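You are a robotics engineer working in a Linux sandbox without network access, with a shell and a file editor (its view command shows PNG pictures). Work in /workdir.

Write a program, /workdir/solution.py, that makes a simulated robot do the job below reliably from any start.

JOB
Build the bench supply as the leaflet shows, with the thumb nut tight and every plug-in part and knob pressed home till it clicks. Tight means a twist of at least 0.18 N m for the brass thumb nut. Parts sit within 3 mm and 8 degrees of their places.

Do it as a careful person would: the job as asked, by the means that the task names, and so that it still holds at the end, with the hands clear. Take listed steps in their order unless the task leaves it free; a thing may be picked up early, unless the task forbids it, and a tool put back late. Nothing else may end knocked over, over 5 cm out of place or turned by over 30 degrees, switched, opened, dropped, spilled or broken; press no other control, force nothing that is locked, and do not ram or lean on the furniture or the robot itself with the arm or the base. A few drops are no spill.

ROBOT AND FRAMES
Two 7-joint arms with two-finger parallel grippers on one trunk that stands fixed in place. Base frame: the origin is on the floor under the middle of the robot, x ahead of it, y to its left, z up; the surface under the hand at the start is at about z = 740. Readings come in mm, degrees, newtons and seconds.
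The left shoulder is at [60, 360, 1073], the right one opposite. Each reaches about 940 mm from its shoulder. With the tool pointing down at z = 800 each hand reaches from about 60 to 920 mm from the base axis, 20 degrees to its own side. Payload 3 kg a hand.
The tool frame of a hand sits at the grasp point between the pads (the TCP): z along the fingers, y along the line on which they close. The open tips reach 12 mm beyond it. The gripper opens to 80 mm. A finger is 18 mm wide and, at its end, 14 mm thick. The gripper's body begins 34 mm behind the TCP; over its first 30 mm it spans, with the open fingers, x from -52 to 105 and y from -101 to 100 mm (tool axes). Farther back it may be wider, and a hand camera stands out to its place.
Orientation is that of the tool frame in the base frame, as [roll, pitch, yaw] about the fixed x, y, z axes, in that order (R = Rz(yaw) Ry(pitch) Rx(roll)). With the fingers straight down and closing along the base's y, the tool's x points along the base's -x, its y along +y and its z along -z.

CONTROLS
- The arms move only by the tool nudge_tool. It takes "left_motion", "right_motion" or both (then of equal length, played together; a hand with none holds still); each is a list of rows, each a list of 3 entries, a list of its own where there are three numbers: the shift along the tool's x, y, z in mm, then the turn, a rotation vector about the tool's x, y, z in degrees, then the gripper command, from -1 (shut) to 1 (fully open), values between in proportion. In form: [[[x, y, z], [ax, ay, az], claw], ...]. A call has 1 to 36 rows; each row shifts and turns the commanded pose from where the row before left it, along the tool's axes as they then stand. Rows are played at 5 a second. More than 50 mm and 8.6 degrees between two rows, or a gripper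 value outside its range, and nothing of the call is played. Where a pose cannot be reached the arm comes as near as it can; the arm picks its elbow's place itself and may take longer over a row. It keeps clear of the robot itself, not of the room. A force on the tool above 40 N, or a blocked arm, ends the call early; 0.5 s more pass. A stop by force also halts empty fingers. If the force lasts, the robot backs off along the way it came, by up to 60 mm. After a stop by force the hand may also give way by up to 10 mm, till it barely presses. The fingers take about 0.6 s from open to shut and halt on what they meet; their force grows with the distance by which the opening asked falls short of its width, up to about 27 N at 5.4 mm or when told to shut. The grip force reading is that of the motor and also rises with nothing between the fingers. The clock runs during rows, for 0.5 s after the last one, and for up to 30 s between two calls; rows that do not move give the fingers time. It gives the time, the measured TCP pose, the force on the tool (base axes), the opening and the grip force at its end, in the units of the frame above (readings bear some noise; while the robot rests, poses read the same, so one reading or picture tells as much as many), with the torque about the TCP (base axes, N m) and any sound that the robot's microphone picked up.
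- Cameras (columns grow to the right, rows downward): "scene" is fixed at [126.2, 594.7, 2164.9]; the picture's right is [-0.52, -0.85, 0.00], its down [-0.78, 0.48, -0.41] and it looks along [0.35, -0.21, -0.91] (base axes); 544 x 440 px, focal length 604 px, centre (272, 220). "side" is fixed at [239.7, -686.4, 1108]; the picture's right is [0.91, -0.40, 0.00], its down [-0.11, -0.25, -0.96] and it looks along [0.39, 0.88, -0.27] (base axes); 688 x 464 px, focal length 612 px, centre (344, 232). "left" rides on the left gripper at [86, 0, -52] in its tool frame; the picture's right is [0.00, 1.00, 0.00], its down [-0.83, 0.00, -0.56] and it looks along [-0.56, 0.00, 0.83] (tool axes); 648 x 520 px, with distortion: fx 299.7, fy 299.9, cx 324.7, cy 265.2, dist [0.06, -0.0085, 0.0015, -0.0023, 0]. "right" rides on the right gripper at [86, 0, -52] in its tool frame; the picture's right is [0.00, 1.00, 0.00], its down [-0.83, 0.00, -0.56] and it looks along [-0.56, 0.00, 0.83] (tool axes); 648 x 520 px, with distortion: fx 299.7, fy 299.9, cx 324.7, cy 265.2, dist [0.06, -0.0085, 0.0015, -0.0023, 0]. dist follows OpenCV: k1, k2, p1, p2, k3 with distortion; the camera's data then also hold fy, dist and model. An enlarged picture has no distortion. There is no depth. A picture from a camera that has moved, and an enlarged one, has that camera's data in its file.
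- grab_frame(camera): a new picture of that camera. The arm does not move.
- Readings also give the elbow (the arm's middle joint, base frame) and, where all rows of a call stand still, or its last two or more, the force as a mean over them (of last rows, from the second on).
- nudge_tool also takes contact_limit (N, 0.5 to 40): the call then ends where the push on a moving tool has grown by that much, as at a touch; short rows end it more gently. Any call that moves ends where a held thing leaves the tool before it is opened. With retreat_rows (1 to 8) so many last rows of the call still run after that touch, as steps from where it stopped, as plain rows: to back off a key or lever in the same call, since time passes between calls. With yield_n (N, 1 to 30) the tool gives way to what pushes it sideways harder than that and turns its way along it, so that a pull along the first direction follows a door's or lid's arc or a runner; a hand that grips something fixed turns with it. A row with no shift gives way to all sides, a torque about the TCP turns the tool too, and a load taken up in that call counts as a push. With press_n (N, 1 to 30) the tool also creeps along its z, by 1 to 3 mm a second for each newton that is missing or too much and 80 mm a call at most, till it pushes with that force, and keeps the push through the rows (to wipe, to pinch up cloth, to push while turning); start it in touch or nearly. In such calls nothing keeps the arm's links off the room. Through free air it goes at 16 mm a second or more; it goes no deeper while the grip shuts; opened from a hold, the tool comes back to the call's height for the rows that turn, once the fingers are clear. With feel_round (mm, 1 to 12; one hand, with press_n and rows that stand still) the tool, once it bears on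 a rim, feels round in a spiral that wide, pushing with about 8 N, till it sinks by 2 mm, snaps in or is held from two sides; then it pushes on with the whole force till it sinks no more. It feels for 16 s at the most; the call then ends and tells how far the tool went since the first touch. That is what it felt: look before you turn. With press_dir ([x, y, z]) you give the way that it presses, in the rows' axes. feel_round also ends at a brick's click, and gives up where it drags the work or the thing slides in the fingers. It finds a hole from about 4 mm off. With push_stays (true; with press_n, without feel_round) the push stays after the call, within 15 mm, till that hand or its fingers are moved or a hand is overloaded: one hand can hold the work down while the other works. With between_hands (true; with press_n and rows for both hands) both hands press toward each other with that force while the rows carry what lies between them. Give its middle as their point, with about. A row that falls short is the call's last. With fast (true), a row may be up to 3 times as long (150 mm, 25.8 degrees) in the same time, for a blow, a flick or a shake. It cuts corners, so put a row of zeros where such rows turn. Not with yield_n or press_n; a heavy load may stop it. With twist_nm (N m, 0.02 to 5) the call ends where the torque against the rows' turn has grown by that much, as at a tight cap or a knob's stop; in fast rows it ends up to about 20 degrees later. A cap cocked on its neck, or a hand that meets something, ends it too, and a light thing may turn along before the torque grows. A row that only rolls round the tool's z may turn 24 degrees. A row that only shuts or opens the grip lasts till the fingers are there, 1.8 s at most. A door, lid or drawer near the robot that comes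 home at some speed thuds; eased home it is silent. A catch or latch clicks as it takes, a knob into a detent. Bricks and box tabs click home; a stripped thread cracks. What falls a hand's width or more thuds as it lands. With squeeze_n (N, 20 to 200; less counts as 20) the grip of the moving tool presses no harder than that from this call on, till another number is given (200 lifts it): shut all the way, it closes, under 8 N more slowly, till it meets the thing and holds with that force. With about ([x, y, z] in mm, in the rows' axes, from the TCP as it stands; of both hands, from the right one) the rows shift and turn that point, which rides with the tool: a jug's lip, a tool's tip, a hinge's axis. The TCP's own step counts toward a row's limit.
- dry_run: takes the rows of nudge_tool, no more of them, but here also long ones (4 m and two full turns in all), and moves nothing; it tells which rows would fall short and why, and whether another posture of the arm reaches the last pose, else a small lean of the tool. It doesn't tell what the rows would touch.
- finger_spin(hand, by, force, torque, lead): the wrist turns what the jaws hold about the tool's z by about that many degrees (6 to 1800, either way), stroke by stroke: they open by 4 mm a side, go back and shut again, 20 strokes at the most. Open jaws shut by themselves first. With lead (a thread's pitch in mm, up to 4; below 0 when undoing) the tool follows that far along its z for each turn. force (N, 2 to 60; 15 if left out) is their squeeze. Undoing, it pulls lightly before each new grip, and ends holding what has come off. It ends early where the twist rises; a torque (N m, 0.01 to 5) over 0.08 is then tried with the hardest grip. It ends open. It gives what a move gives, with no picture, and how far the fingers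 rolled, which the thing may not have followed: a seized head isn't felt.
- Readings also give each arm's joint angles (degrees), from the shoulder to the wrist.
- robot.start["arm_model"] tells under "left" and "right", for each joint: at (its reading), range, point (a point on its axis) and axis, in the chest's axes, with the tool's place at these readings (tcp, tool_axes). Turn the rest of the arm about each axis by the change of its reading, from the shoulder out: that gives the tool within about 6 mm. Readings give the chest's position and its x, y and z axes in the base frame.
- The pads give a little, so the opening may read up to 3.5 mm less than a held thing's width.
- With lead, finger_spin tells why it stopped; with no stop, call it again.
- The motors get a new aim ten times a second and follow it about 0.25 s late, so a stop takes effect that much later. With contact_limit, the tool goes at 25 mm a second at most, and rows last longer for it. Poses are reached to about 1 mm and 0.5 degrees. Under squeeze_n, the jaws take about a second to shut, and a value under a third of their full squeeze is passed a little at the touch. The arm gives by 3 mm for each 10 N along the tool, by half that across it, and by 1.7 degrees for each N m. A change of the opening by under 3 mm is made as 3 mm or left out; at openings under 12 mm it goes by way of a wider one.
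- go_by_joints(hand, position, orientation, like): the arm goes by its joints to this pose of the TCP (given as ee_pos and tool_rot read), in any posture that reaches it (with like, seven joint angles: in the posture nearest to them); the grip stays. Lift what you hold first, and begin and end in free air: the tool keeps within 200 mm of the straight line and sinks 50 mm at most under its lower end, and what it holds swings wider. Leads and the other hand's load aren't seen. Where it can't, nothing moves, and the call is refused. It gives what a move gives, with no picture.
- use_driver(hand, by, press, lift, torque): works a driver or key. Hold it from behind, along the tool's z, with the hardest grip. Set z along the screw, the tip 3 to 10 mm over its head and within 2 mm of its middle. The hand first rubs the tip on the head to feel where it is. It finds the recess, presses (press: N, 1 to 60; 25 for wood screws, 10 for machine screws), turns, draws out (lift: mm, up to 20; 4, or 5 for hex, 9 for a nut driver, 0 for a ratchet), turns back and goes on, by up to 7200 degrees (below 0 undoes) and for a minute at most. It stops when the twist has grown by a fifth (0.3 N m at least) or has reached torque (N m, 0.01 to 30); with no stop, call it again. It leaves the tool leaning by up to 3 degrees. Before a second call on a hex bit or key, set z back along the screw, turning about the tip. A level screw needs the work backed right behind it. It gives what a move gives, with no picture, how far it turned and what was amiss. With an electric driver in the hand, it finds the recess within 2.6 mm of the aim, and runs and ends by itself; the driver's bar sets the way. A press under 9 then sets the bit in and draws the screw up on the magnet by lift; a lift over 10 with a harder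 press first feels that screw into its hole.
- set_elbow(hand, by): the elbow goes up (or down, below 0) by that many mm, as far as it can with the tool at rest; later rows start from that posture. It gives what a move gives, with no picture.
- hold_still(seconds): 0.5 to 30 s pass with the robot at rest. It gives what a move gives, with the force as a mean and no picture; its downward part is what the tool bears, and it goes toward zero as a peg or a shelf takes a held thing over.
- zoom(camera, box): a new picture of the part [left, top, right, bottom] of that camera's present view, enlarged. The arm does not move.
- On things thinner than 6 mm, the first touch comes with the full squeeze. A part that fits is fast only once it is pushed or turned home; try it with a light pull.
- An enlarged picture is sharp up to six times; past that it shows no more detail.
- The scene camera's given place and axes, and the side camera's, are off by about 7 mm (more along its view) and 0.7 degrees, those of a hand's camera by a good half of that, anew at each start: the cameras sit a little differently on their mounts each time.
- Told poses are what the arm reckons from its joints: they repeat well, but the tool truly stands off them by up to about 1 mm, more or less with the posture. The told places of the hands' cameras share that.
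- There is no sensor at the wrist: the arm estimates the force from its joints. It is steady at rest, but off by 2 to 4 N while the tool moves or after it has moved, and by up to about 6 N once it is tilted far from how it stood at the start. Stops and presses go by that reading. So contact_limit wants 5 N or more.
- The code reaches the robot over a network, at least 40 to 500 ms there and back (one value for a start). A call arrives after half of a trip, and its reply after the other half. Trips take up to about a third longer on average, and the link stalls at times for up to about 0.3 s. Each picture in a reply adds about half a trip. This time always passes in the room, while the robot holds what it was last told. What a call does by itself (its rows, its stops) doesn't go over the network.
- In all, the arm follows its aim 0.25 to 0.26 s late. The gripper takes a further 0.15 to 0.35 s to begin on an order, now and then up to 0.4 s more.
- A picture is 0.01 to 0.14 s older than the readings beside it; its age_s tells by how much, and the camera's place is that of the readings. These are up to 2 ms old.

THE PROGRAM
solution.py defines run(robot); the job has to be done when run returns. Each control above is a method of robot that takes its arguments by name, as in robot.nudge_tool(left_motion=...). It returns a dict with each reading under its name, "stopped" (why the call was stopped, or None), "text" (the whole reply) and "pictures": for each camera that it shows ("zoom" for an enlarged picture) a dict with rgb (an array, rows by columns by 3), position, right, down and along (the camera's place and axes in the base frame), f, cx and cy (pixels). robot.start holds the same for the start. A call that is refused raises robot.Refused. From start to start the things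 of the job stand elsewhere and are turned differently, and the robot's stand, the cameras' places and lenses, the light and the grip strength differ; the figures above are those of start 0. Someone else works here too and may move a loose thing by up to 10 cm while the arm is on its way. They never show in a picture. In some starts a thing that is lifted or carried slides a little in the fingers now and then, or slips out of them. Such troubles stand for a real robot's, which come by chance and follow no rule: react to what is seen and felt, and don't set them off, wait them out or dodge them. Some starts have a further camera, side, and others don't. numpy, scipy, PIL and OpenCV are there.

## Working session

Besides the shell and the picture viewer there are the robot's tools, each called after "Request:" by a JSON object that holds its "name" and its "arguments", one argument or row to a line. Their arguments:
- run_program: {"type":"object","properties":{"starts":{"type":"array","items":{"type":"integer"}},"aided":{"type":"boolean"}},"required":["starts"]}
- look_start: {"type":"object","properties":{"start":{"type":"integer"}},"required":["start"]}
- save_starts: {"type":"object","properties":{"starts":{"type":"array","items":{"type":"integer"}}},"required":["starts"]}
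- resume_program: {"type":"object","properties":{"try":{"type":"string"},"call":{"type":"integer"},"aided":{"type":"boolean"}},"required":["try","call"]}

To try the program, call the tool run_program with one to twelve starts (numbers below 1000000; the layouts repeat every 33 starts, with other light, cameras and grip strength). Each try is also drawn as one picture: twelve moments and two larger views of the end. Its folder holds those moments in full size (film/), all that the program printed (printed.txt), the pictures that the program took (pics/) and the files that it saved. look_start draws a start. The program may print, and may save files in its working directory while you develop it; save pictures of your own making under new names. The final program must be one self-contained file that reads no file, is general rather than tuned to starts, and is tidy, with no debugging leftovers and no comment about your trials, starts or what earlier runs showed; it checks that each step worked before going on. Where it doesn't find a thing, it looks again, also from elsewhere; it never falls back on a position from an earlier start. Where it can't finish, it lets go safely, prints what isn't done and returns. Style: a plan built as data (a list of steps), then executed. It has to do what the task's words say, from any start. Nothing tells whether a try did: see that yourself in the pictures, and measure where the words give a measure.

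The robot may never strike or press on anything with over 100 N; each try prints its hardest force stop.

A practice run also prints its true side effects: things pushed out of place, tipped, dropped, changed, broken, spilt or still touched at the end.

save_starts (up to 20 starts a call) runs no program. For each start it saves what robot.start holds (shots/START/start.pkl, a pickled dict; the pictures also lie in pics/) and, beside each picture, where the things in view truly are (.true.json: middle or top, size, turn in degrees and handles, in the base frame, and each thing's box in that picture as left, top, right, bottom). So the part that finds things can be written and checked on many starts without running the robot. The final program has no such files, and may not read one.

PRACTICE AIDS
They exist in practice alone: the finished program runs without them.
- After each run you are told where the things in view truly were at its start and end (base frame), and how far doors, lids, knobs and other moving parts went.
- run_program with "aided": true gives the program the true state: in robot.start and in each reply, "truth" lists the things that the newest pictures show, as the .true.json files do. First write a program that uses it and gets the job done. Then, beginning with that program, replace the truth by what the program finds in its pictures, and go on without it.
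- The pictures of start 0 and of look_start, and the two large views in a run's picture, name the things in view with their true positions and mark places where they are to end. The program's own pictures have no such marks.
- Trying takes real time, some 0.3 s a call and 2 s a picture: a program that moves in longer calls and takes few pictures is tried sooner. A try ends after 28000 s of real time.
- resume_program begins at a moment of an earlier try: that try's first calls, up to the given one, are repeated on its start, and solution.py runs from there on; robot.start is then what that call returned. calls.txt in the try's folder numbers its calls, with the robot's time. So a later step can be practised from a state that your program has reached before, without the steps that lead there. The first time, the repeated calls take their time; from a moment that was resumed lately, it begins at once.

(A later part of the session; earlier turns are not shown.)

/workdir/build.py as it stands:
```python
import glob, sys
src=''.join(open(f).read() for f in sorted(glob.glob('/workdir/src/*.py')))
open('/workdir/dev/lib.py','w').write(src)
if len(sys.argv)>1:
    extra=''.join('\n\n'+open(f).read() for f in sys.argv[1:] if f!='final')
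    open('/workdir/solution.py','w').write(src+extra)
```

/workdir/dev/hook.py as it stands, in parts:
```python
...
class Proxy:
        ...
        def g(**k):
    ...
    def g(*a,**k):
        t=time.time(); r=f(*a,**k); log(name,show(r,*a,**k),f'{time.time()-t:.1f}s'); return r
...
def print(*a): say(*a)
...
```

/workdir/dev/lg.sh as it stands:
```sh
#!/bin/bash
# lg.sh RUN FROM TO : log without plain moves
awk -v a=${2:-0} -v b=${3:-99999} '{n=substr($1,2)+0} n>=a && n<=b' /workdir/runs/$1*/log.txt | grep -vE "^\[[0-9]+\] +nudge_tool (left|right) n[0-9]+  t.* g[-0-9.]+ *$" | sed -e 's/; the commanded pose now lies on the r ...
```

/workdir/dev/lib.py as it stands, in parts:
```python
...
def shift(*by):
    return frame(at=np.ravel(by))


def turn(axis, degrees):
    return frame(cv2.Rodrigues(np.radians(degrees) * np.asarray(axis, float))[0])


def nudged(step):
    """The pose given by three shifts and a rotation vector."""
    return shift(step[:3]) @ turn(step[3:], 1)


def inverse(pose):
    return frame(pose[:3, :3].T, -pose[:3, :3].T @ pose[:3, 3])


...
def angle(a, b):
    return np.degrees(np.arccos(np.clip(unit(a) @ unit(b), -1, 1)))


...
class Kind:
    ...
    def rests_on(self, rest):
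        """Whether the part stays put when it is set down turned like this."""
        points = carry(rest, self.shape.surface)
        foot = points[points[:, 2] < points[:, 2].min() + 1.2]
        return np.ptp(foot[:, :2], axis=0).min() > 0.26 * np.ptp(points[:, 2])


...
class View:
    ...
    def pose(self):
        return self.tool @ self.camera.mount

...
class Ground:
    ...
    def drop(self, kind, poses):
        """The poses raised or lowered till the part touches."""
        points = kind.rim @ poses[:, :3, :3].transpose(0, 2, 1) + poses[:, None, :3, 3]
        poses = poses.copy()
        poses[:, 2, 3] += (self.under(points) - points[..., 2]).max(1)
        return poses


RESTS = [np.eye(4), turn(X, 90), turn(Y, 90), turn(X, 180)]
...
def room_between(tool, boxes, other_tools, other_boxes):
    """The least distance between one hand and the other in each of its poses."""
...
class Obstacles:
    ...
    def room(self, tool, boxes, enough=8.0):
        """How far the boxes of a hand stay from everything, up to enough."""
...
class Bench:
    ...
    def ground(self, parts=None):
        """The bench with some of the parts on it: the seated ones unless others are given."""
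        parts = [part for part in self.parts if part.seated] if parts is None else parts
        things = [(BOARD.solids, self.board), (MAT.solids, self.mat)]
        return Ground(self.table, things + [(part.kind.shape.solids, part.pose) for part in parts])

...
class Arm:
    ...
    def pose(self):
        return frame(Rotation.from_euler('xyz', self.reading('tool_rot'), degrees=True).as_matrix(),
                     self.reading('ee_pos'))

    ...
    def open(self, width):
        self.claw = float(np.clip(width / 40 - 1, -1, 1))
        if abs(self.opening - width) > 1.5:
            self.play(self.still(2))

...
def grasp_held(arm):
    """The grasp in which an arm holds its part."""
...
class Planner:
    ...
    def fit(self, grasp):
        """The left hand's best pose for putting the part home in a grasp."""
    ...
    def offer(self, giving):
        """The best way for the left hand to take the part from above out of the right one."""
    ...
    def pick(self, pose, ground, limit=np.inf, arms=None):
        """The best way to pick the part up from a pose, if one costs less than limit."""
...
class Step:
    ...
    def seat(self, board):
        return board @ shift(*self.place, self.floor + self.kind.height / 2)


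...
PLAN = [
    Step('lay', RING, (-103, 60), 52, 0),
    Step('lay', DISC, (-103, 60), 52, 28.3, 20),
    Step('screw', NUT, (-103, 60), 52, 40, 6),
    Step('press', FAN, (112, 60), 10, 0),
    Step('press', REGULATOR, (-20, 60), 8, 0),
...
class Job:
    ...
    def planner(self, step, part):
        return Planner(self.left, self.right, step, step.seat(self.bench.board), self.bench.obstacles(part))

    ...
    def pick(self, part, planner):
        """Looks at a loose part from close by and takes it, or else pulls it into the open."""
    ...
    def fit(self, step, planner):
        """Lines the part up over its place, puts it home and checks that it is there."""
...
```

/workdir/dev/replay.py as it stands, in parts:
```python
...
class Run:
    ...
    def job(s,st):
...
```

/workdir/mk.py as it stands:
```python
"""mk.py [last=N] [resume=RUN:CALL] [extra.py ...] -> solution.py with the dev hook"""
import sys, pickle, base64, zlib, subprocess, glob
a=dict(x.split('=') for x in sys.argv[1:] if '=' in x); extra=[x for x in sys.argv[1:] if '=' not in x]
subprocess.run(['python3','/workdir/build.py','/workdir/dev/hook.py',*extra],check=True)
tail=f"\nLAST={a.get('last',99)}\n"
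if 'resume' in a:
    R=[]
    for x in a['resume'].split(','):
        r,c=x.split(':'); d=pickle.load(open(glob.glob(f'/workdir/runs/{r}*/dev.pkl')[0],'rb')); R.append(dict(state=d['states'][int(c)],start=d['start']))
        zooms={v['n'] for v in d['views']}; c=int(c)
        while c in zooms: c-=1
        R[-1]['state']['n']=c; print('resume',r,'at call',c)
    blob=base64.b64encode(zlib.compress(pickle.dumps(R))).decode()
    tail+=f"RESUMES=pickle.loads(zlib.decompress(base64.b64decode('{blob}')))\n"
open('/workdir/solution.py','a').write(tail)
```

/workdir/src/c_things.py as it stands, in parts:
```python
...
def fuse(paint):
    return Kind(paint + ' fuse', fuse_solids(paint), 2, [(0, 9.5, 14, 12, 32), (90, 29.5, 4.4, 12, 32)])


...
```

```bash
cd /workdir; W=200 bash dev/lg.sh 013_start0 650 740; head -3 runs/013_start0/calls.txt; tail -1 runs/013_start0/calls.txt; ls runs/013_start0/pics | head -3
```

```text
[651] == pick blue fuse real 1307s
[651] plan pick NONE 0.5s
[653] part blue fuse 0.68/0.87 at [472.6 186.5 745.2] moved [0.3 3.4] err[ 0.6 -0.5 0.2] tilt 85.7/88
[653] settled [472.5 186.5 745.3] err[ 0.5 -0.5 0.3] tilt 89.9/88
[653] plan pick NONE 0.0s
[653] == drag blue fuse real 1312s
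[653] drag right [-23. 19.3 0. ] lean0 2.2s
[658] right n5 {'contact_limit': 6} t1688 p[470.7 190.6 762.5] r[ 179.7 0.1 -179.8] F[ 1.5 -0.1 1. ] o0.0 g19.1 stopped in row 5 (right hand): CONTACT 
[659] right n8 {'press_n': 7, 'press_dir': [0.0, -0.01, 1.0]} t1690 p[448.9 209.5 762.5] r[ 179.5 0.2 -179.8] F[ 2.2 -1.4 7.8] o0.0 g19.4 
[660] == pick blue fuse real 1325s
[660] plan pick right side w30 lean0 c10.3 at [449.6 208. 754. ] g[-8.7 0. 2.9] 0.3s
[662] part blue fuse 0.35/0.94 at [450.3 205.4 744.8] moved [0.6 2.8] err[ 0.3 -0.6 -0.2] tilt 87.3/88
[662] settled [450.6 205.3 745.3] err[ 0.6 -0.7 0.3] tilt 89.9/88
[662] plan pick right side w30 lean0 c10.3 at [449.5 208. 754. ] g[-8.7 0. 2.9] 0.4s
[665] part blue fuse 0.41/0.88 at [450.4 205.6 745. ] moved [0.5 2.5] err[ 0.4 -0.4 -0. ] tilt 87.5/88
[665] part blue fuse 0.40/0.95 at [450.4 205.5 745. ] moved [0.1 0.3] err[ 0.4 -0.5 -0. ] tilt 87.4/88
[665] settled [450.5 205.4 745.4] err[ 0.5 -0.6 0.4] tilt 89.9/88
[665] plan pick right side w30 lean0 c10.0 at [449.4 208. 754.1] g[-8.7 0. 2.9] 0.2s
[669] right n6 {'contact_limit': 8} t1710 p[449.4 208.3 754.1] r[179.8 -0.2 -68. ] F[-1. -2.1 -0.5] o35.3 g0.1 
[672] held blue fuse 0.48/0.95 moved [-0.4 -0.2 -0.6 0.1 -1. 0.2] err[ 0.6 0.4 -0.8] tilt 88.9/88 0.1s
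[672] == put_down blue fuse real 1340s
[672] put_down right side w29 lean1 c20.3 at [388.1 55.1 754.6] g[-8.4 0.1 3.1] 5.0s
[674] right n8 {'contact_limit': 6} t1726 p[389.1 55.2 754. ] r[179.2 -1. 179.6] F[-0.6 -0.1 0.8] o28.4 g26.9 
[676] == pick blue fuse real 1355s
[676] plan pick right side w30 lean0 c10.0 at [388.8 55.1 754.3] g[-8.7 0. 2.9] 0.1s
[678] part blue fuse 0.63/0.98 at [385.2 55.3 745.9] moved [0.8 2. ] err[ 0.2 -0.7 0.9] tilt 88.2/88
[678] settled [385.3 55.5 745.5] err[ 0.3 -0.5 0.5] tilt 89.9/88
[678] plan pick left side w30 lean0 c10.0 at [388.1 55.5 754.2] g[-8.7 0. 2.9] 0.1s
[682] part blue fuse 0.66/0.99 at [385.4 55.4 745.2] moved [0.3 0.9] err[ 0.4 -0.6 0.2] tilt 89.3/88
[682] part blue fuse 0.68/0.99 at [385.3 55.5 745.3] moved [0.2 0.5] err[ 0.3 -0.5 0.3] tilt 89.2/88
[682] settled [385.3 55.4 745.4] err[ 0.3 -0.6 0.4] tilt 89.9/88
[682] plan pick right side w30 lean0 c10.0 at [388.1 55.4 754.1] g[-8.7 0. 2.9] 0.0s
[686] part blue fuse 0.63/0.99 at [385.6 55.6 745. ] moved [0.5 0.9] err[ 0.6 -0.4 0. ] tilt 89.0/88
[686] part blue fuse 0.68/0.99 at [385.6 55.5 745. ] moved [0.1 0.4] err[ 0.6 -0.5 -0. ] tilt 89.0/88
[686] settled [385.3 55.5 745.4] err[ 0.3 -0.5 0.4] tilt 89.9/88
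[686] plan pick right side w30 lean0 c10.0 at [388.2 55.5 754.1] g[-8.7 0. 2.9] 0.0s
[689] right n6 {'contact_limit': 8} t1765 p[388.1 55.2 754.8] r[179.9 0.1 179.6] F[0. 0.1 0.2] o35.3 g0.0 
[692] held blue fuse 0.28/0.97 moved [ 0.2 -0.3 0.3 -0. -1.9 -0.2] err[-0.1 0.3 -0.5] tilt 88.0/88 0.1s
[692] == put_down blue fuse real 1375s
[692] put_down right side w30 lean2 c20.3 at [388.3 54.9 755.9] g[-9.7 -0.1 3.3] 5.5s
[694] right n8 {'contact_limit': 6} t1779 p[388.1 54.8 755.4] r[179.9 -1.9 179.7] F[-1.4 0. -0.4] o28.4 g27.0 
[696] == pick blue fuse real 1389s
[696] plan pick right side w30 lean0 c10.0 at [387.6 54.9 754.4] g[-8.7 0. 2.9] 0.1s
[698] part blue fuse 0.60/0.98 at [384.7 54.7 745.8] moved [0.2 1.7] err[-0.3 -0.3 0.8] tilt 88.3/88
[698] settled [384.7 54.9 745.4] err[-0.3 -0.1 0.4] tilt 89.9/88
[698] plan pick left side w30 lean0 c10.0 at [387.5 54.9 754.1] g[-8.7 0. 2.9] 0.1s
[701] part blue fuse 0.65/0.98 at [384.7 54.6 745. ] moved [0.5 1.3] err[-0.3 -0.4 -0. ] tilt 88.7/88
[701] part blue fuse 0.67/0.95 at [384.6 54.7 745.4] moved [0.5 0.7] err[-0.4 -0.3 0.4] tilt 89.3/88
[701] settled [384.6 54.7 745.5] err[-0.4 -0.3 0.5] tilt 90.0/88
[701] plan pick right side w30 lean0 c10.0 at [387.5 54.7 754.2] g[-8.7 0. 2.9] 0.0s
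[705] part blue fuse 0.64/0.99 at [384.7 54.7 745. ] moved [0.5 0.8] err[-0.3 -0.3 -0. ] tilt 89.3/88
[705] part blue fuse 0.70/0.98 at [384.7 54.6 745. ] moved [0.1 0.5] err[-0.3 -0.4 -0. ] tilt 88.8/88
[705] settled [384.6 54.6 745.3] err[-0.4 -0.4 0.3] tilt 90.0/88
[705] plan pick right side w30 lean0 c10.0 at [387.5 54.6 754. ] g[-8.7 0. 2.9] 0.0s
[708] right n6 {'contact_limit': 8} t1816 p[387.9 55.2 754.8] r[-179.9 0.2 179.6] F[-1.2 0. -0.4] o35.3 g0.0 
[711] held blue fuse 0.32/0.98 moved [-0.3 0.2 0.3 0. -1.2 0.3] err[-0.1 0.2 0.2] tilt 88.6/88 0.0s
[711] == put_down blue fuse real 1410s
[711] put_down right side w29 lean1 c20.3 at [388.2 55.3 755.9] g[-9.7 0.3 3.2] 5.4s
[713] right n8 {'contact_limit': 6} t1830 p[387.7 55.6 756. ] r[ 179.5 -1.7 -179.8] F[-1. -0.7 -2.1] o28.4 g26.7 
[715] == pick blue fuse real 1424s
[715] plan pick right side w30 lean0 c9.9 at [384.3 55.3 755. ] g[-8.7 0. -0.1] 0.1s
[717] part blue fuse 0.62/0.99 at [384.7 56. 745.6] moved [1. 2.7] err[-0.3 -0. 0.6] tilt 87.7/88
[717] settled [384.6 56.1 745.4] err[-0.4 0.1 0.4] tilt 89.9/88
[717] plan pick left side w30 lean0 c10.0 at [387.5 56.1 754.1] g[-8.7 0. 2.9] 0.1s
[720] part blue fuse 0.64/1.00 at [385.1 55.8 744.7] moved [0.9 1. ] err[ 0.1 -0.2 -0.3] tilt 89.0/88
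[720] part blue fuse 0.67/0.99 at [384.6 56. 745.5] moved [0.9 0.6] err[-0.4 -0. 0.5] tilt 89.2/88
[720] settled [384.6 55.9 745.6] err[-0.4 -0.1 0.6] tilt 89.9/88
[720] plan pick right side w30 lean0 c10.0 at [387.4 56. 754.3] g[-8.7 0. 2.9] 0.0s
[724] part blue fuse 0.64/1.00 at [385. 55.8 745. ] moved [0.7 0.9] err[ 0. -0.2 0. ] tilt 89.0/88
[724] part blue fuse 0.69/0.99 at [385.3 55.8 744.7] moved [0.4 0.3] err[ 0.3 -0.2 -0.3] tilt 88.8/88
[724] settled [384.9 55.8 745.2] err[-0.1 -0.2 0.2] tilt 89.8/88
[724] plan pick right side w30 lean0 c10.1 at [387.7 55.8 754. ] g[-8.7 0. 2.9] 0.0s
[727] right n6 {'contact_limit': 8} t1866 p[387.6 56.2 753.4] r[-179.9 -0.1 -179.6] F[ 0.4 0.3 -1.5] o35.3 g0.0 
[730] held blue fuse 0.27/1.00 moved [-0.2 0.1 0.5 0. -2.1 0.2] err[-0.7 -0.3 0.2] tilt 87.7/88 0.1s
[730] == put_down blue fuse real 1444s
[730] put_down right side w29 lean2 c20.3 at [388. 55.2 755. ] g[-8.8 0.2 3. ] 5.4s
[732] right n8 {'contact_limit': 6} t1880 p[387.6 55.4 754.3] r[-179.7 -2.1 -180. ] F[ 0.9 -0.7 1.4] o28.4 g26.7 
[734] == pick blue fuse real 1458s
[734] plan pick right side w30 lean0 c10.0 at [387.5 55.2 754.2] g[-8.7 0. 2.9] 0.1s
[736] part blue fuse 0.63/0.96 at [385. 55.5 745.4] moved [0.5 2.2] err[0. 0.5 0.4] tilt 87.6/88
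[736] settled [385. 55.4 745.4] err[-0. 0.4 0.4] tilt 89.9/88
[736] plan pick left side w30 lean0 c10.0 at [387.8 55.4 754.1] g[-8.7 0. 2.9] 0.0s
[739] part blue fuse 0.65/0.99 at [385. 55.4 744.9] moved [0.5 0.9] err[ 0. 0.4 -0.1] tilt 89.1/88
[739] part blue fuse 0.68/0.97 at [385. 55.5 745. ] moved [0.1 0.2] err[0. 0.5 0. ] tilt 89.0/88
[739] settled [384.9 55.4 745.3] err[-0.1 0.4 0.3] tilt 89.9/88
[739] plan pick right side w30 lean0 c10.0 at [387.8 55.4 754. ] g[-8.7 0. 2.9] 0.0s
1 4.9 s nudge_tool
2 6.8 s nudge_tool
3 6.9 s zoom
896 2309.1 s nudge_tool
707_zoom.json
707_zoom.png
716_zoom.json
```

```bash
cd /workdir/dev; cat > plan2.py <<'E'
from replay import *
import sys
r=Run('012_start0'); st=r.states[56]; rnd=np.random.default_rng(0)
def noisy(arm,part,grasp):
    arm.load=part; arm.hold=nudged(rnd.normal(size=6)*[.5,.2,.5,.5,1.2,.5])@inverse(grasp.pose); return grasp_held(arm)
def gs(g): return f'{g.entry} w{g.width:.0f} p{g.pose[:3,3].round(1)} lean{angle(g.pose[:3,2],-Z):.0f} c{g.cost:.1f}'
sel=[int(a) for a in sys.argv[1:]] or range(20)
for i in sel:
    step=PLAN[i]; j=r.job(st); b=j.bench; k=step.kind
    for p,s in zip(b.parts,PLAN): p.pose=None
    for p,s in zip(b.parts[:i],PLAN): p.pose,p.seated=s.seat(b.board),True
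    part=b.parts[i]; g=b.ground()
    for ri,rest in enumerate(RESTS):
        if not k.rests_on(rest) or (k.round and ri==2): continue
        t=time.time(); P=j.planner(step,part); pose=g.drop(k,np.array([shift(400,60,0)@turn(Z,30)@rest]))[0]; c=P.pick(pose,g)
        if not c: print(i,k.name,ri,'NONE'); continue
        out=f'{i} {k.name} r{ri} {c.arm.side} {gs(c.grasp)} C{c.cost:.1f}'
        if c.arm is j.right and c.cost<9:
            o=P.offer(c.grasp); room=room_between(c.grasp.pose,c.grasp.boxes,o.grasp.pose[None],o.grasp.boxes)[0]; f=P.fit(o.grasp)
            out+=f' -> room{room:.1f} {gs(o.grasp)} fit {f and round(float(P.round_seat.room(f.tool,o.grasp.boxes)),1)}'
            ok=[P.offer(noisy(j.right,part,c.grasp)) for _ in range(8)]; ok2=[bool(P.fit(noisy(j.left,part,o.grasp))) for o in ok if o]; out+=f' ok {len(ok2)}/8 {sum(ok2)}'
        elif c.arm is j.left and c.cost<9:
            f=P.fit(c.grasp); out+=f' fit {f and round(float(P.round_seat.room(f.tool,c.grasp.boxes)),1)} ok {sum(bool(P.fit(noisy(j.left,part,c.grasp))) for _ in range(16))}/16'
        print(out,f'{time.time()-t:.0f}s',flush=True)
E
(python3 plan2.py 0 1 2 3 4 5 6 7 10 > a.txt &  python3 plan2.py 11 12 13 14 15 16 17 18 19 > b.txt; wait); cat a.txt b.txt | sed 's/  */ /g'
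```

```text
0 ring transformer r0 left top w56 p[-0. 1.9 9.9] lean15 c1.1 C1.5 fit 5.4 ok 16/16 3s
0 ring transformer r1 right side w56 p[ -0. 4.3 -11.2] lean90 c0.9 C5.3 -> room3.0 top w56 p[-0. -0. 14.2] lean0 c0.0 fit 5.3 ok 8/8 8 11s
0 ring transformer r3 right bottom w56 p[ 0. 0. -3.5] lean180 c0.0 C4.6 -> room17.5 top w56 p[1.9 0. 9.9] lean15 c0.0 fit 5.4 ok 8/8 8 31s
1 clamp disc r0 left top w22 p[-0. 0. 10.9] lean0 c1.3 C1.8 fit 4.3 ok 16/16 1s
1 clamp disc r3 right bottom w46 p[ 0. 0. -10.] lean180 c0.4 C5.7 -> room12.6 top w22 p[-0. 0. 9.9] lean0 c0.0 fit 3.3 ok 8/8 8 19s
2 thumb nut r0 left top w28 p[-0. 0. 9.8] lean0 c0.7 C1.0 fit 5.4 ok 16/16 0s
2 thumb nut r1 right side w28 p[-0. 4.2 -6.6] lean105 c1.0 C6.4 -> room2.9 top w28 p[ 0. -0. 9.8] lean0 c0.0 fit 5.4 ok 8/8 8 5s
2 thumb nut r3 right bottom w28 p[ 0. 0. -6.8] lean180 c1.1 C6.0 -> room4.3 top w28 p[-0. -0. 9.8] lean0 c0.0 fit 5.4 ok 8/8 8 5s
3 fan r0 left top w18 p[-0. 0. 27.4] lean0 c0.0 C0.3 fit 8.0 ok 16/16 0s
3 fan r1 right side w18 p[ -0. 22.2 -24. ] lean75 c0.4 C2.3 -> room20.8 top w18 p[-0. -0. 27.4] lean0 c0.0 fit 8.0 ok 8/8 8 2s
3 fan r2 right side w54 p[ -7.3 0. -25. ] lean90 c0.3 C2.3 -> room6.3 top w54 p[-0. 0. 27.4] lean0 c0.0 fit 8.0 ok 8/8 8 2s
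3 fan r3 right bottom w18 p[ 0. 0. -27.3] lean180 c0.0 C3.3 -> room30.0 top w18 p[-0. 0. 27.4] lean0 c0.0 fit 8.0 ok 8/8 8 16s
4 regulator r0 left top w40 p[-0. 0. 15.3] lean0 c0.0 C0.3 fit 8.0 ok 16/16 0s
4 regulator r1 right side w40 p[ -0. 6.3 -13. ] lean90 c0.0 C2.4 -> room6.0 top w40 p[-0. -0. 15.3] lean0 c0.0 fit 8.0 ok 8/8 8 4s
4 regulator r2 right side w22 p[-15.3 0. -16. ] lean90 c0.0 C1.9 -> room5.3 top w22 p[-0. 0. 15.3] lean0 c0.0 fit 8.0 ok 8/8 8 1s
4 regulator r3 right bottom w40 p[ 0. 0. -15.3] lean180 c0.0 C3.3 -> room6.0 top w40 p[-0. 0. 15.3] lean0 c0.0 fit 8.0 ok 8/8 8 23s
5 regulator r0 left top w22 p[-0. 0. 15.3] lean0 c0.0 C0.4 fit 7.4 ok 16/16 0s
5 regulator r1 right side w40 p[ -0. 6.3 -13. ] lean90 c0.0 C2.9 -> room5.3 top w40 p[-0. 0. 20.3] lean0 c0.0 fit 5.3 ok 8/8 8 6s
5 regulator r2 right side w22 p[-15.3 0. -16. ] lean90 c0.0 C1.9 -> room5.3 top w22 p[-0. 0. 15.3] lean0 c0.0 fit 7.4 ok 8/8 8 1s
5 regulator r3 right bottom w22 p[ 0. 0. -15.3] lean180 c0.0 C3.4 -> room6.0 top w22 p[ 0. -0. 15.3] lean0 c0.0 fit 7.4 ok 8/8 8 13s
6 rectifier r0 left top w28 p[-0. 0. 13.2] lean0 c1.5 C2.6 fit 2.0 ok 15/16 1s
6 rectifier r1 right side w28 p[ -0. 9.3 -11.2] lean90 c0.8 C5.6 -> room4.0 top w28 p[-0. -0. 14.2] lean0 c0.0 fit 3.0 ok 8/8 8 10s
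6 rectifier r2 right side w28 p[ -0. 9.3 -11.2] lean90 c0.8 C5.0 -> room4.0 top w28 p[-0. -0. 14.2] lean0 c0.0 fit 3.0 ok 8/8 8 8s
6 rectifier r3 right bottom w28 p[ 0. 0. -8.5] lean180 c0.5 C6.8 -> room4.5 top w28 p[-0. 0. 13.2] lean0 c0.0 fit 2.0 ok 8/8 8 19s
7 capacitor r0 left top w22 p[-0. 0. 12.2] lean0 c0.0 C0.3 fit 6.5 ok 16/16 2s
7 capacitor r1 right side w22 p[ -0. 4.3 -13.1] lean90 c0.1 C2.9 -> room3.0 top w22 p[-0. -0. 12.2] lean0 c0.0 fit 6.5 ok 8/8 8 7s
7 capacitor r3 right bottom w22 p[ 0. 0. -12.4] lean180 c0.0 C3.5 -> room5.0 top w22 p[-0. -0. 17.2] lean0 c0.0 fit 6.8 ok 8/8 8 24s
10 capacitor r0 left top w22 p[-0. 0. 12.2] lean0 c0.0 C0.3 fit 7.3 ok 16/16 2s
10 capacitor r1 right side w22 p[ -0. 4.3 -13.1] lean90 c0.1 C2.9 -> room3.0 top w22 p[-0. -0. 12.2] lean0 c0.0 fit 7.3 ok 8/8 8 8s
10 capacitor r3 right bottom w22 p[ 0. 0. -12.4] lean180 c0.0 C3.5 -> room3.0 top w22 p[-0. -0. 15.2] lean0 c0.0 fit 7.4 ok 8/8 8 25s
11 relay r0 left top w26 p[ 1.4 0. 15.2] lean15 c0.7 C1.2 fit 5.9 ok 16/16 1s
11 relay r1 right side w20 p[ -0. 11.3 -10. ] lean90 c0.3 C4.5 -> room4.3 top w26 p[ 0. -0. 19.4] lean0 c0.0 fit 4.4 ok 8/8 8 19s
11 relay r2 right side w26 p[ -5.3 0. -13. ] lean90 c0.0 C3.0 -> room4.3 top w26 p[-0. 0. 19.4] lean0 c0.0 fit 4.4 ok 8/8 8 5s
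11 relay r3 right bottom w26 p[ 0. 0. -15.2] lean180 c0.3 C4.1 -> room3.9 top w26 p[ 1.4 0. 15.2] lean15 c0.0 fit 5.9 ok 8/8 8 32s
12 relay r0 left top w26 p[ 1.9 0. 11.8] lean30 c1.1 C2.5 fit 2.0 ok 16/16 1s
12 relay r1 right side w20 p[ -0. 11.3 -15. ] lean90 c0.5 C6.6 -> room3.3 top w26 p[-3.6 0. 18.4] lean30 c0.0 fit 2.1 ok 8/8 8 16s
12 relay r2 right side w26 p[ -5.3 0. -13. ] lean90 c0.0 C4.9 -> room3.4 top w26 p[ 2.6 0. 14.6] lean30 c0.0 fit 2.0 ok 8/8 8 7s
12 relay r3 right bottom w26 p[ 0. 0. -19.2] lean180 c0.7 C5.5 -> room3.6 top w26 p[ 1.9 0. 11.8] lean30 c0.0 fit 2.0 ok 8/8 8 51sTraceback (most recent call last):
  File "/workdir/dev/plan2.py", line 19, in <module>
    o=P.offer(c.grasp); room=room_between(c.grasp.pose,c.grasp.boxes,o.grasp.pose[None],o.grasp.boxes)[0]; f=P.fit(o.grasp)
                                                                     ^^^^^^^
AttributeError: 'NoneType' object has no attribute 'grasp'
```

```bash
cd /workdir/dev; sed -i "s/        if c.arm is j.right and c.cost<9:/        if c.arm is j.right and P.offer(c.grasp):/; s/elif c.arm is j.left and c.cost<9:/elif c.arm is j.left and P.fit(c.grasp):/; s/if not k.rests_on(rest) or (k.round and ri==2): continue/if not k.rests_on(rest) or (k.round and ri==2) or (ri==3 and '-u' not in sys.argv): continue/; s/sel=\[int(a) for a in sys.argv\[1:\]\]/sel=[int(a) for a in sys.argv[1:] if a[0]!='-']/" plan2.py; (python3 plan2.py 13 14 15 > a.txt &  python3 plan2.py 16 17 18 19 > b.txt; wait); cat a.txt b.txt | sed 's/  */ /g'
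```

```text
13 red fuse r1 right side w10 p[-0. 9.3 2.9] lean90 c0.0 C8.8 1s
13 red fuse r2 right side w30 p[-8.7 0. 2.9] lean90 c1.0 C10.3 1s
14 blue fuse r1 right side w10 p[-0. 9.3 2.9] lean90 c0.0 C8.8 2s
14 blue fuse r2 right side w30 p[-8.7 0. 2.9] lean90 c1.0 C10.3 1s
15 yellow fuse r1 right side w10 p[-0. 9.3 2.9] lean90 c0.0 C8.8 1s
15 yellow fuse r2 right side w30 p[-8.7 0. 2.9] lean90 c1.0 C10.3 1s
16 terminal r0 left top w14 p[-0. 0. 13.6] lean0 c0.7 C1.1 fit 5.0 ok 16/16 1s
16 terminal r1 right side w22 p[ -0. 9.3 -11.6] lean90 c1.2 C4.6 -> room4.0 top w22 p[-0. -0. 13.6] lean0 c0.0 fit 3.8 ok 8/8 8 7s
16 terminal r2 right side w14 p[-6.3 0. -9.6] lean90 c0.2 C3.3 -> room2.0 top w14 p[ 0. -0. 13.6] lean0 c0.0 fit 5.0 ok 8/8 8 4s
17 terminal r0 left top w14 p[-0. 0. 13.6] lean0 c0.7 C1.1 fit 5.0 ok 16/16 1s
17 terminal r1 right side w22 p[ -0. 9.3 -11.6] lean90 c1.2 C4.4 -> room4.0 top w22 p[-0. -0. 13.6] lean0 c0.0 fit 4.4 ok 8/8 8 4s
17 terminal r2 right side w14 p[-6.3 0. -9.6] lean90 c0.2 C3.3 -> room2.0 top w14 p[ 0. -0. 13.6] lean0 c0.0 fit 5.0 ok 8/8 8 4s
18 red knob r0 left top w22 p[-0. 0. 8.2] lean0 c0.5 C0.8 fit 5.3 ok 16/16 2s
18 red knob r1 right side w22 p[ -0. 4.3 -12.1] lean90 c0.9 C5.1 -> room2.0 top w22 p[-0. -0. 12.2] lean0 c0.0 fit 6.4 ok 8/8 8 8s
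19 white knob r0 left top w22 p[-0. 0. 8.2] lean0 c0.5 C0.8 fit 5.3 ok 16/16 2s
19 white knob r1 right side w22 p[ -0. 4.3 -12.1] lean90 c0.9 C5.1 -> room2.0 top w22 p[-0. -0. 12.2] lean0 c0.0 fit 7.6 ok 8/8 8 8s
```

```bash
cd /workdir; sed -i 's/\[(0, 9.5, 14, 12, 32), (90, 29.5, 4.4, 12, 32)\]/[(0, 10, 14, 12, 32), (90, 30, 4.4, 12, 32)]/' src/c_things.py; python3 build.py; cd dev;  (python3 plan2.py 13 14 > a.txt &  python3 plan2.py 15 > b.txt; wait); cat a.txt b.txt | sed 's/  */ /g'; cd ..; W=220 bash dev/lg.sh 012_start0 600 651 | grep -v "^ " | tail -32
```

```text
13 red fuse r1 right side w10 p[-0. 9.3 -7.1] lean90 c0.8 C3.9 -> room4.0 top w10 p[-0. -0. 18.2] lean0 c0.0 fit 8.0 ok 8/8 8 9s
13 red fuse r2 right side w30 p[-8.7 0. -7.2] lean90 c1.9 C5.0 -> room4.0 top w30 p[ 0. -0. 18.2] lean0 c0.0 fit 8.0 ok 8/8 8 4s
14 blue fuse r1 right side w10 p[-0. 9.3 -7.1] lean90 c0.8 C3.9 -> room4.0 top w10 p[-0. -0. 18.2] lean0 c0.0 fit 6.3 ok 8/8 8 5s
14 blue fuse r2 right side w30 p[-8.7 0. -7.2] lean90 c1.9 C5.0 -> room4.0 top w30 p[ 0. -0. 18.2] lean0 c0.0 fit 8.0 ok 8/8 8 2s
15 yellow fuse r1 right side w10 p[-0. 9.3 -7.1] lean90 c0.8 C3.9 -> room4.0 top w10 p[-0. -0. 18.2] lean0 c0.0 fit 6.3 ok 8/8 8 9s
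15 yellow fuse r2 right side w30 p[-8.7 0. -7.2] lean90 c1.9 C5.0 -> room4.0 top w30 p[ 0. -0. 18.2] lean0 c0.0 fit 8.0 ok 8/8 8 4s
[611] held red fuse 0.51/0.99 moved [-0.2 -0.1 0.7 0.1 0.7 -0. ] err[0.5 0.2 0.1] tilt 115.3/115 0.1s
[611] == put_down red fuse real 1545s
[611] put_down left side w29 lean16 c5.6 at [385. 55. 755.8] g[-8.8 0. 0. ] 3.5s
[613] left n8 {'contact_limit': 6} t1570 p[385. 55.6 755.7] r[-179.8 16. -29.8] F[ 0.4 1.9 -0.2] o28.4 g27.4 
[615] == pick red fuse real 1556s
[615] plan pick right side w30 lean0 c4.7 at [391.2 52. 755.6] g[-8.7 0. -7.1] 2.0s
[620] part red fuse 0.67/0.97 at [385.8 56.4 745.9] moved [1.5 2.6] err[-0.2 0.4 0.9] tilt 88.4/88
[620] settled [385.7 56.3 745.4] err[-0.3 0.3 0.4] tilt 89.9/88
[620] plan pick right side w30 lean0 c5.0 at [392. 53. 754.1] g[-8.7 0. -7.1] 0.2s
[623] part red fuse 0.64/0.97 at [386.1 56.1 745.5] moved [0.5 1.1] err[0.1 0.1 0.5] tilt 88.9/88
[623] part red fuse 0.70/0.95 at [385.6 56.3 745.1] moved [0.7 0.2] err[-0.4 0.3 0.1] tilt 88.7/88
[623] settled [385.7 56.3 745.3] err[-0.3 0.3 0.3] tilt 90.0/88
[623] plan pick right side w30 lean0 c4.7 at [392. 53. 754.] g[-8.7 0. -7.1] 0.1s
[627] right n7 {'contact_limit': 8} t1613 p[392. 52.5 754.7] r[179.9 -0.1 -27.8] F[-0.3 -1.4 1.7] o35.3 g0.0 
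[630] held red fuse 0.55/0.96 moved [ 0.3 0.3 -0.4 -0. -1.1 0.7] err[ 0.6 -0.2 -0.5] tilt 88.9/88 0.1s
[630] held red fuse 0.56/0.99 moved [ 1. 0.2 -0.8 0.5 -0.9 1.4] err[ 1.2 -0.3 -0.9] tilt 89.1/88 0.1s
[630] == hand_over red fuse real 1580s
[632] held red fuse 0.31/0.98 moved [ 0.5 0. -0.2 0. -0.8 0. ] err[ 0.2 -0.6 -1.1] tilt 43.5/43 0.1s
[632] held red fuse 0.32/0.99 moved [ 1.6 0. -0.9 0.1 -0.2 0.3] err[ 1.2 -0.6 -1.8] tilt 44.1/43 0.1s
[634] held red fuse 0.43/0.96 moved [-0.3 -0.1 0.3 -0.1 0.8 -0.2] err[-1.8 0.8 0.9] tilt 42.6/43 0.1s
[636] left n6 {'contact_limit': 8} t1634 p[404.8 51.8 873.3] r[-179.3 42.6 70.9] F[2.8 1.6 0.7] o36.4 g0.2 
[641] held red fuse 0.50/0.96 moved [ 0.4 0. -0.9 -0.1 0.8 -0.1] err[-1.7 -0. 0.3] tilt 41.8/43 0.1s
[641] held red fuse 0.49/1.00 moved [ 1.2 0.2 -1.5 0.2 0. 0.4] err[-0.9 0.1 -0.4] tilt 42.6/43 0.1s
[641] == fit red fuse real 1601s
[643] held red fuse 0.50/0.98 moved [ 0.4 0.1 -0.2 0.1 -0.6 -0.1] err[-0.5 0.1 0.2] tilt 0.5/1 0.1s
[643] held red fuse 0.50/0.95 moved [ 1.1 0.2 -0.8 0.2 -1.4 -0.3] err[ 0.2 0.2 -0.4] tilt 1.3/1 0.1s
[643] board [615.9 244.2 768.2] yaw -89.8 0.90
[647] left n4 {'contact_limit': 7} t1654 p[552.1 365.2 809.5] r[180. 0.2 90.4] F[2.1 1.2 0. ] o29.2 g26.9 stopped in row 3 (left hand): CONTACT 
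[648] left n10 {'press_n': 22, 'press_dir': [0.0, -0.0, 1.0]} t1657 p[552.1 364.8 804.1] r[180. -0.1 90.3] F[-5.7 3.2 19.4] o29.2 g26.8 heard: snap
[651] home red fuse 0.98 [ 0.6 -0.6 1.1 0.3 0.1 -0.1] err[-0.6 -0.1 0.1] tilt 0.1/0
[651] == pick blue fuse real 1626s
[651] plan pick NONE 0.6s
```

```bash
cd /workdir; cat > dev/lint.py <<'E'
import ast,symtable,builtins,re,sys,collections
src=open('/workdir/dev/lib.py').read(); top=symtable.symtable(src,'x','exec'); G={s.get_name() for s in top.get_symbols() if s.is_assigned() or s.is_imported() or s.is_namespace()}
def walk(t):
    for s in t.get_symbols():
        if s.is_global() and s.is_referenced() and s.get_name() not in G and not hasattr(builtins,s.get_name()): print('undefined',s.get_name(),'in',t.get_name())
        if t.get_type()=='function' and s.is_local() and not s.is_referenced() and not s.get_name().startswith(('_','.')) and not any(s.get_name() in c.get_identifiers() for c in t.get_children()) and s.get_name()!='self': print('unused',s.get_name(),'in',t.get_name())
    for c in t.get_children(): walk(c)
walk(top)
words=collections.Counter(re.findall(r'\w+',src)); T=ast.parse(src)
for n in ast.walk(T):
    if isinstance(n,(ast.FunctionDef,ast.ClassDef)) and words[n.name]<2 and not n.name.startswith('__'): print('never used',n.name)
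for g in G:
    if words[g]<2: print('never used',g)
defs={n.name for n in ast.walk(T) if isinstance(n,ast.FunctionDef)}|{n.attr for n in ast.walk(T) if isinstance(n,ast.Attribute) and isinstance(n.ctx,ast.Store)}|{n.target.id for n in ast.walk(T) if isinstance(n,ast.AnnAssign)}
for n in ast.walk(T):
    if isinstance(n,ast.Attribute) and n.attr not in defs and isinstance(n.value,ast.Name) and n.value.id in 'self arm left right bench lookout planner part step choice grasp offer view kind job'.split() and n.attr not in ('CORNER','CELL'): print('attr?',n.value.id,n.attr,n.lineno)
for i,l in enumerate(src.split('\n')):
    if len(l)>120: print('long',i+1,len(l))
E
python3 mk.py; python3 dev/lint.py
```

```text
unused around in lathed
unused solid in sample_edges
unused normals in sample_edges
unused u in walled
unused v in walled
unused x in walled
unused y in walled
unused high in walled
unused paint in walled
unused wall in walled
unused link in finger_solids
unused side in link
unused shape in refine
unused step in lambda
unused facing in sight_fingers
unused tool_seen in seen_with
unused moved in seen_with
unused steps in find_board
unused board in find_mat
unused mat in find_leaflet
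unused spot in search_part
unused steps in search_part
unused mirages in find_parts
unused without in placed
unused loose in mask
unused depth in mask
unused ends in route
unused shoulder in detour
unused level in meeting
unused turns in offer
unused tall in free_spots
unused spin in put_down
attr? bench mean 586
long 1074 121
long 1259 124
long 1460 125
long 1461 121
long 1512 124
```

Request:
{"name": "run_program", "arguments": {
  "starts": [0,1,2,3,4,5,6,7,8,9,10,11],
  "aided": true
}}

```text
start 0: the program ran to its end; ended at 1854 s after 747 calls; force stops 0; side effects: supply fuse red is still touched; picture: runs/014_start0/film.png
truly, at the start (base frame, mm): supply chassis middle [616.0, 244.0, 786.0], turned -90.0 degrees; ring transformer middle [762.0, 639.0, 766.0], turned -91.0 degrees; clamp disc middle [507.0, 661.0, 753.0], turned -36.0 degrees; brass thumb nut middle [673.0, 688.0, 747.0], turned -153.0 degrees; finned regulator middle [746.0, 296.0, 763.0], turned 84.0 degrees; finned regulator middle [442.0, -42.0, 751.0], turned -120.0 degrees; fan cassette middle [671.0, -48.0, 761.0], turned 102.0 degrees; square rectifier middle [839.0, 561.0, 748.0], turned 34.0 degrees; blue capacitor middle [577.0, 635.0, 763.0], turned 113.0 degrees; blue capacitor middle [435.0, 622.0, 751.0], turned -53.0 degrees; blue capacitor middle [614.0, 587.0, 763.0], turned 114.0 degrees; blue capacitor middle [655.0, 486.0, 763.0], turned -127.0 degrees; orange relay middle [819.0, -51.0, 750.0], turned -4.0 degrees; orange relay middle [793.0, -188.0, 750.0], turned 136.0 degrees; red blade fuse middle [487.0, 514.0, 755.0], turned -180.0 degrees; blue blade fuse middle [472.0, 187.0, 745.0], turned -68.0 degrees
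truly, at the end (base frame, mm): supply chassis middle [616.0, 245.0, 786.0], turned -90.0 degrees; ring transformer middle [675.0, 347.0, 782.0], turned -160.0 degrees; clamp disc middle [676.0, 348.0, 802.0], turned -122.0 degrees; brass thumb nut middle [675.0, 348.0, 815.0], turned -167.0 degrees; finned regulator middle [676.0, 200.0, 788.0], turned 90.0 degrees; finned regulator middle [675.0, 265.0, 788.0], turned 90.0 degrees; fan cassette middle [676.0, 133.0, 800.0], turned -90.0 degrees; square rectifier middle [609.0, 363.0, 776.0], turned 91.0 degrees; blue capacitor middle [614.0, 196.0, 786.0], turned -15.0 degrees; blue capacitor middle [613.0, 277.0, 786.0], turned 100.0 degrees; blue capacitor middle [614.0, 236.0, 786.0], turned -17.0 degrees; blue capacitor middle [613.0, 317.0, 786.0], turned -68.0 degrees; orange relay middle [610.0, 158.0, 785.0], turned 90.0 degrees; orange relay middle [610.0, 119.0, 785.0], turned 90.0 degrees; red blade fuse middle [379.0, 571.0, 972.0], turned 0.0 degrees; blue blade fuse middle [472.0, 187.0, 745.0], turned -68.0 degrees
[340] capacitor: it has moved in the fingers
[346] capacitor: it has moved in the fingers
[352] capacitor: it has moved in the fingers
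[358] capacitor: it has moved in the fingers
[674] red fuse: it has moved in the fingers
[680] red fuse: it has moved in the fingers
[686] red fuse: it has moved in the fingers
[692] red fuse: it has moved in the fingers
[698] red fuse: it has moved in the fingers
[709] red fuse: no clear way for the right hand
[711] red fuse: no clear way for the right hand
[713] red fuse: no clear way for the right hand
[715] red fuse: no clear way for the right hand
[717] red fuse: no clear way for the right hand
[719] red fuse: no clear way for the right hand
[721] red fuse: no clear way for the right hand
[723] red fuse: no clear way for the right hand
[725] red fuse: no clear way for the right hand
[727] red fuse: no clear way for the right hand
[729] red fuse: no clear way for the right hand
[731] red fuse: no clear way for the right hand
[733] red fuse: no clear way for the right hand
[735] red fuse: no clear way for the right hand
[737] red fuse: no clear way for the right hand
[739] red fuse: no clear way for the right hand
[741] Stopped, as too many tries. Not done: red fuse, blue fuse, yellow fuse, terminal, terminal, red knob, white knob
[747] real 2305s, 191 pictures

start 1: the program ran to its end; ended at 1126 s after 355 calls; force stops 0; side effects: none; picture: runs/014_start1/film.png
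truly, at the start (base frame, mm): supply chassis middle [666.0, 244.0, 786.0], turned -90.0 degrees; ring transformer middle [767.0, 679.0, 754.0], turned -46.0 degrees; clamp disc middle [368.0, 389.0, 746.0], turned -174.0 degrees; brass thumb nut middle [585.0, 500.0, 759.0], turned -134.0 degrees; finned regulator middle [506.0, 220.0, 751.0], turned -11.0 degrees; finned regulator middle [714.0, 42.0, 763.0], turned -118.0 degrees; fan cassette middle [639.0, 2.0, 761.0], turned -178.0 degrees; square rectifier middle [836.0, 521.0, 760.0], turned 39.0 degrees; blue capacitor middle [552.0, 494.0, 763.0], turned 35.0 degrees; blue capacitor middle [517.0, 571.0, 751.0], turned -176.0 degrees; blue capacitor middle [729.0, 460.0, 763.0], turned 33.0 degrees; blue capacitor middle [498.0, 418.0, 751.0], turned -23.0 degrees; orange relay middle [583.0, -86.0, 762.0], turned -177.0 degrees; orange relay middle [522.0, 115.0, 750.0], turned 4.0 degrees; red blade fuse middle [668.0, 585.0, 757.0], turned 57.0 degrees; blue blade fuse middle [511.0, 278.0, 745.0], turned -133.0 degrees
truly, at the end (base frame, mm): supply chassis middle [666.0, 244.0, 786.0], turned -90.0 degrees; ring transformer middle [726.0, 347.0, 782.0], turned -122.0 degrees; clamp disc middle [725.0, 347.0, 802.0], turned -39.0 degrees; brass thumb nut middle [726.0, 347.0, 815.0], turned -144.0 degrees; finned regulator middle [726.0, 264.0, 788.0], turned -90.0 degrees; finned regulator middle [726.0, 199.0, 788.0], turned 90.0 degrees; fan cassette middle [726.0, 132.0, 800.0], turned -90.0 degrees; square rectifier middle [836.0, 521.0, 760.0], turned 39.0 degrees; blue capacitor middle [554.0, 495.0, 763.0], turned 36.0 degrees; blue capacitor middle [517.0, 571.0, 751.0], turned -176.0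 degrees; blue capacitor middle [731.0, 461.0, 763.0], turned 31.0 degrees; blue capacitor middle [498.0, 418.0, 751.0], turned -23.0 degrees; orange relay middle [583.0, -86.0, 762.0], turned -180.0 degrees; orange relay middle [522.0, 115.0, 750.0], turned 4.0 degrees; red blade fuse middle [668.0, 585.0, 757.0], turned 57.0 degrees; blue blade fuse middle [511.0, 278.0, 745.0], turned -133.0 degrees
[97] clamp disc: it is not at its place
[134] thumb nut: the thumb nut is not where it was seen
[258] regulator: the left hand was stopped: stopped in row 10 (left hand): the held thing left the tool; the commanded pose is now the measured one
[301] rectifier: there is no way to take it
[303] rectifier: there is no way to take it
[305] rectifier: there is no way to take it
[307] rectifier: there is no way to take it
[309] rectifier: there is no way to take it
[311] rectifier: there is no way to take it
[313] rectifier: there is no way to take it
[315] rectifier: there is no way to take it
[317] rectifier: there is no way to take it
[319] rectifier: there is no way to take it
[321] rectifier: there is no way to take it
[323] rectifier: there is no way to take it
[325] rectifier: there is no way to take it
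[327] rectifier: there is no way to take it
[329] rectifier: there is no way to take it
[331] rectifier: there is no way to take it
[333] rectifier: there is no way to take it
[335] rectifier: there is no way to take it
[337] rectifier: there is no way to take it
[339] rectifier: there is no way to take it
[341] rectifier: there is no way to take it
[343] rectifier: there is no way to take it
[345] rectifier: there is no way to take it
[347] rectifier: there is no way to take it
[349] Stopped, as too many tries. Not done: rectifier, capacitor, capacitor, capacitor, capacitor, relay, relay, red fuse, blue fuse, yellow fuse, terminal, terminal, red knob, white knob
[355] real 1783s, 85 pictures

start 2: the program ran to its end; ended at 1735 s after 486 calls; force stops 0; side effects: none; picture: runs/014_start2/film.png
truly, at the start (base frame, mm): supply chassis middle [616.0, 244.0, 786.0], turned -90.0 degrees; ring transformer middle [714.0, 551.0, 766.0], turned -107.0 degrees; clamp disc middle [831.0, 527.0, 746.0], turned 130.0 degrees; brass thumb nut middle [689.0, 475.0, 759.0], turned 54.0 degrees; finned regulator middle [454.0, 3.0, 751.0], turned 85.0 degrees; finned regulator middle [584.0, -144.0, 763.0], turned 155.0 degrees; fan cassette middle [681.0, -61.0, 761.0], turned 130.0 degrees; square rectifier middle [469.0, 393.0, 748.0], turned 123.0 degrees; blue capacitor middle [739.0, 677.0, 751.0], turned -107.0 degrees; blue capacitor middle [544.0, 496.0, 763.0], turned 89.0 degrees; blue capacitor middle [442.0, 336.0, 751.0], turned 70.0 degrees; blue capacitor middle [819.0, 649.0, 751.0], turned -13.0 degrees; orange relay middle [470.0, 149.0, 756.0], turned -162.0 degrees; orange relay middle [456.0, -44.0, 750.0], turned -107.0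 degrees; red blade fuse middle [581.0, 475.0, 757.0], turned 121.0 degrees; blue blade fuse middle [575.0, 661.0, 745.0], turned 4.0 degrees
truly, at the end (base frame, mm): supply chassis middle [616.0, 245.0, 786.0], turned -90.0 degrees; ring transformer middle [678.0, 347.0, 782.0], turned 54.0 degrees; clamp disc middle [676.0, 348.0, 802.0], turned -148.0 degrees; brass thumb nut middle [677.0, 347.0, 815.0], turned -25.0 degrees; finned regulator middle [677.0, 264.0, 788.0], turned 90.0 degrees; finned regulator middle [676.0, 199.0, 788.0], turned 90.0 degrees; fan cassette middle [676.0, 132.0, 800.0], turned -90.0 degrees; square rectifier middle [611.0, 363.0, 776.0], turned 0.0 degrees; blue capacitor middle [615.0, 276.0, 786.0], turned -34.0 degrees; blue capacitor middle [615.0, 316.0, 786.0], turned -42.0 degrees; blue capacitor middle [434.0, 335.0, 758.0], turned -112.0 degrees; blue capacitor middle [819.0, 649.0, 751.0], turned -13.0 degrees; orange relay middle [463.0, 148.0, 750.0], turned 16.0 degrees; orange relay middle [456.0, -44.0, 750.0], turned -107.0 degrees; red blade fuse middle [581.0, 476.0, 757.0], turned 121.0 degrees; blue blade fuse middle [575.0, 661.0, 745.0], turned 4.0 degrees
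[65] ring transformer: the ring transformer is not where it was seen
[306] capacitor: the right hand was stopped: stopped in row 2 (right hand): the held thing left the tool; the commanded pose is now the measured one
[427] capacitor: no clear way for the left hand
[429] capacitor: no clear way for the left hand
[432] capacitor: no clear way for the left hand
[434] capacitor: no clear way for the left hand
[437] capacitor: no clear way for the left hand
[439] capacitor: no clear way for the left hand
[442] capacitor: no clear way for the left hand
[444] capacitor: no clear way for the left hand
[447] capacitor: no clear way for the left hand
[449] capacitor: no clear way for the left hand
[452] capacitor: no clear way for the left hand
[454] capacitor: no clear way for the left hand
[457] capacitor: no clear way for the left hand
[459] capacitor: no clear way for the left hand
[462] capacitor: no clear way for the left hand
[464] capacitor: no clear way for the left hand
[467] capacitor: no clear way for the left hand
[469] capacitor: no clear way for the left hand
[472] capacitor: no clear way for the left hand
[474] capacitor: no clear way for the left hand
[477] capacitor: no clear way for the left hand
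[479] capacitor: no clear way for the left hand
[482] capacitor: no clear way for the left hand
[484] capacitor: no clear way for the left hand
[486] Stopped, as too many tries. Not done: capacitor, capacitor, relay, relay, red fuse, blue fuse, yellow fuse, terminal, terminal, red knob, white knob
[486] Traceback (most recent call last):
  File "solution.py", line 2279, in run
    if FINAL: final_look()
              ~~~~~~~~~~^^
  File "solution.py", line 2256, in final_look
    j.left.travel(j.left.vantage(b.board[:3,3],270,30,[yaw])); v=j.left.look(b.board[:3,3],165); out.append(v)
    ~~~~~~~~~~~~~^^^^^^^^^^^^^^^^^^^^^^^^^^^^^^^^^^^^^^^^^^^^
  File "solution.py", line 1252, in travel
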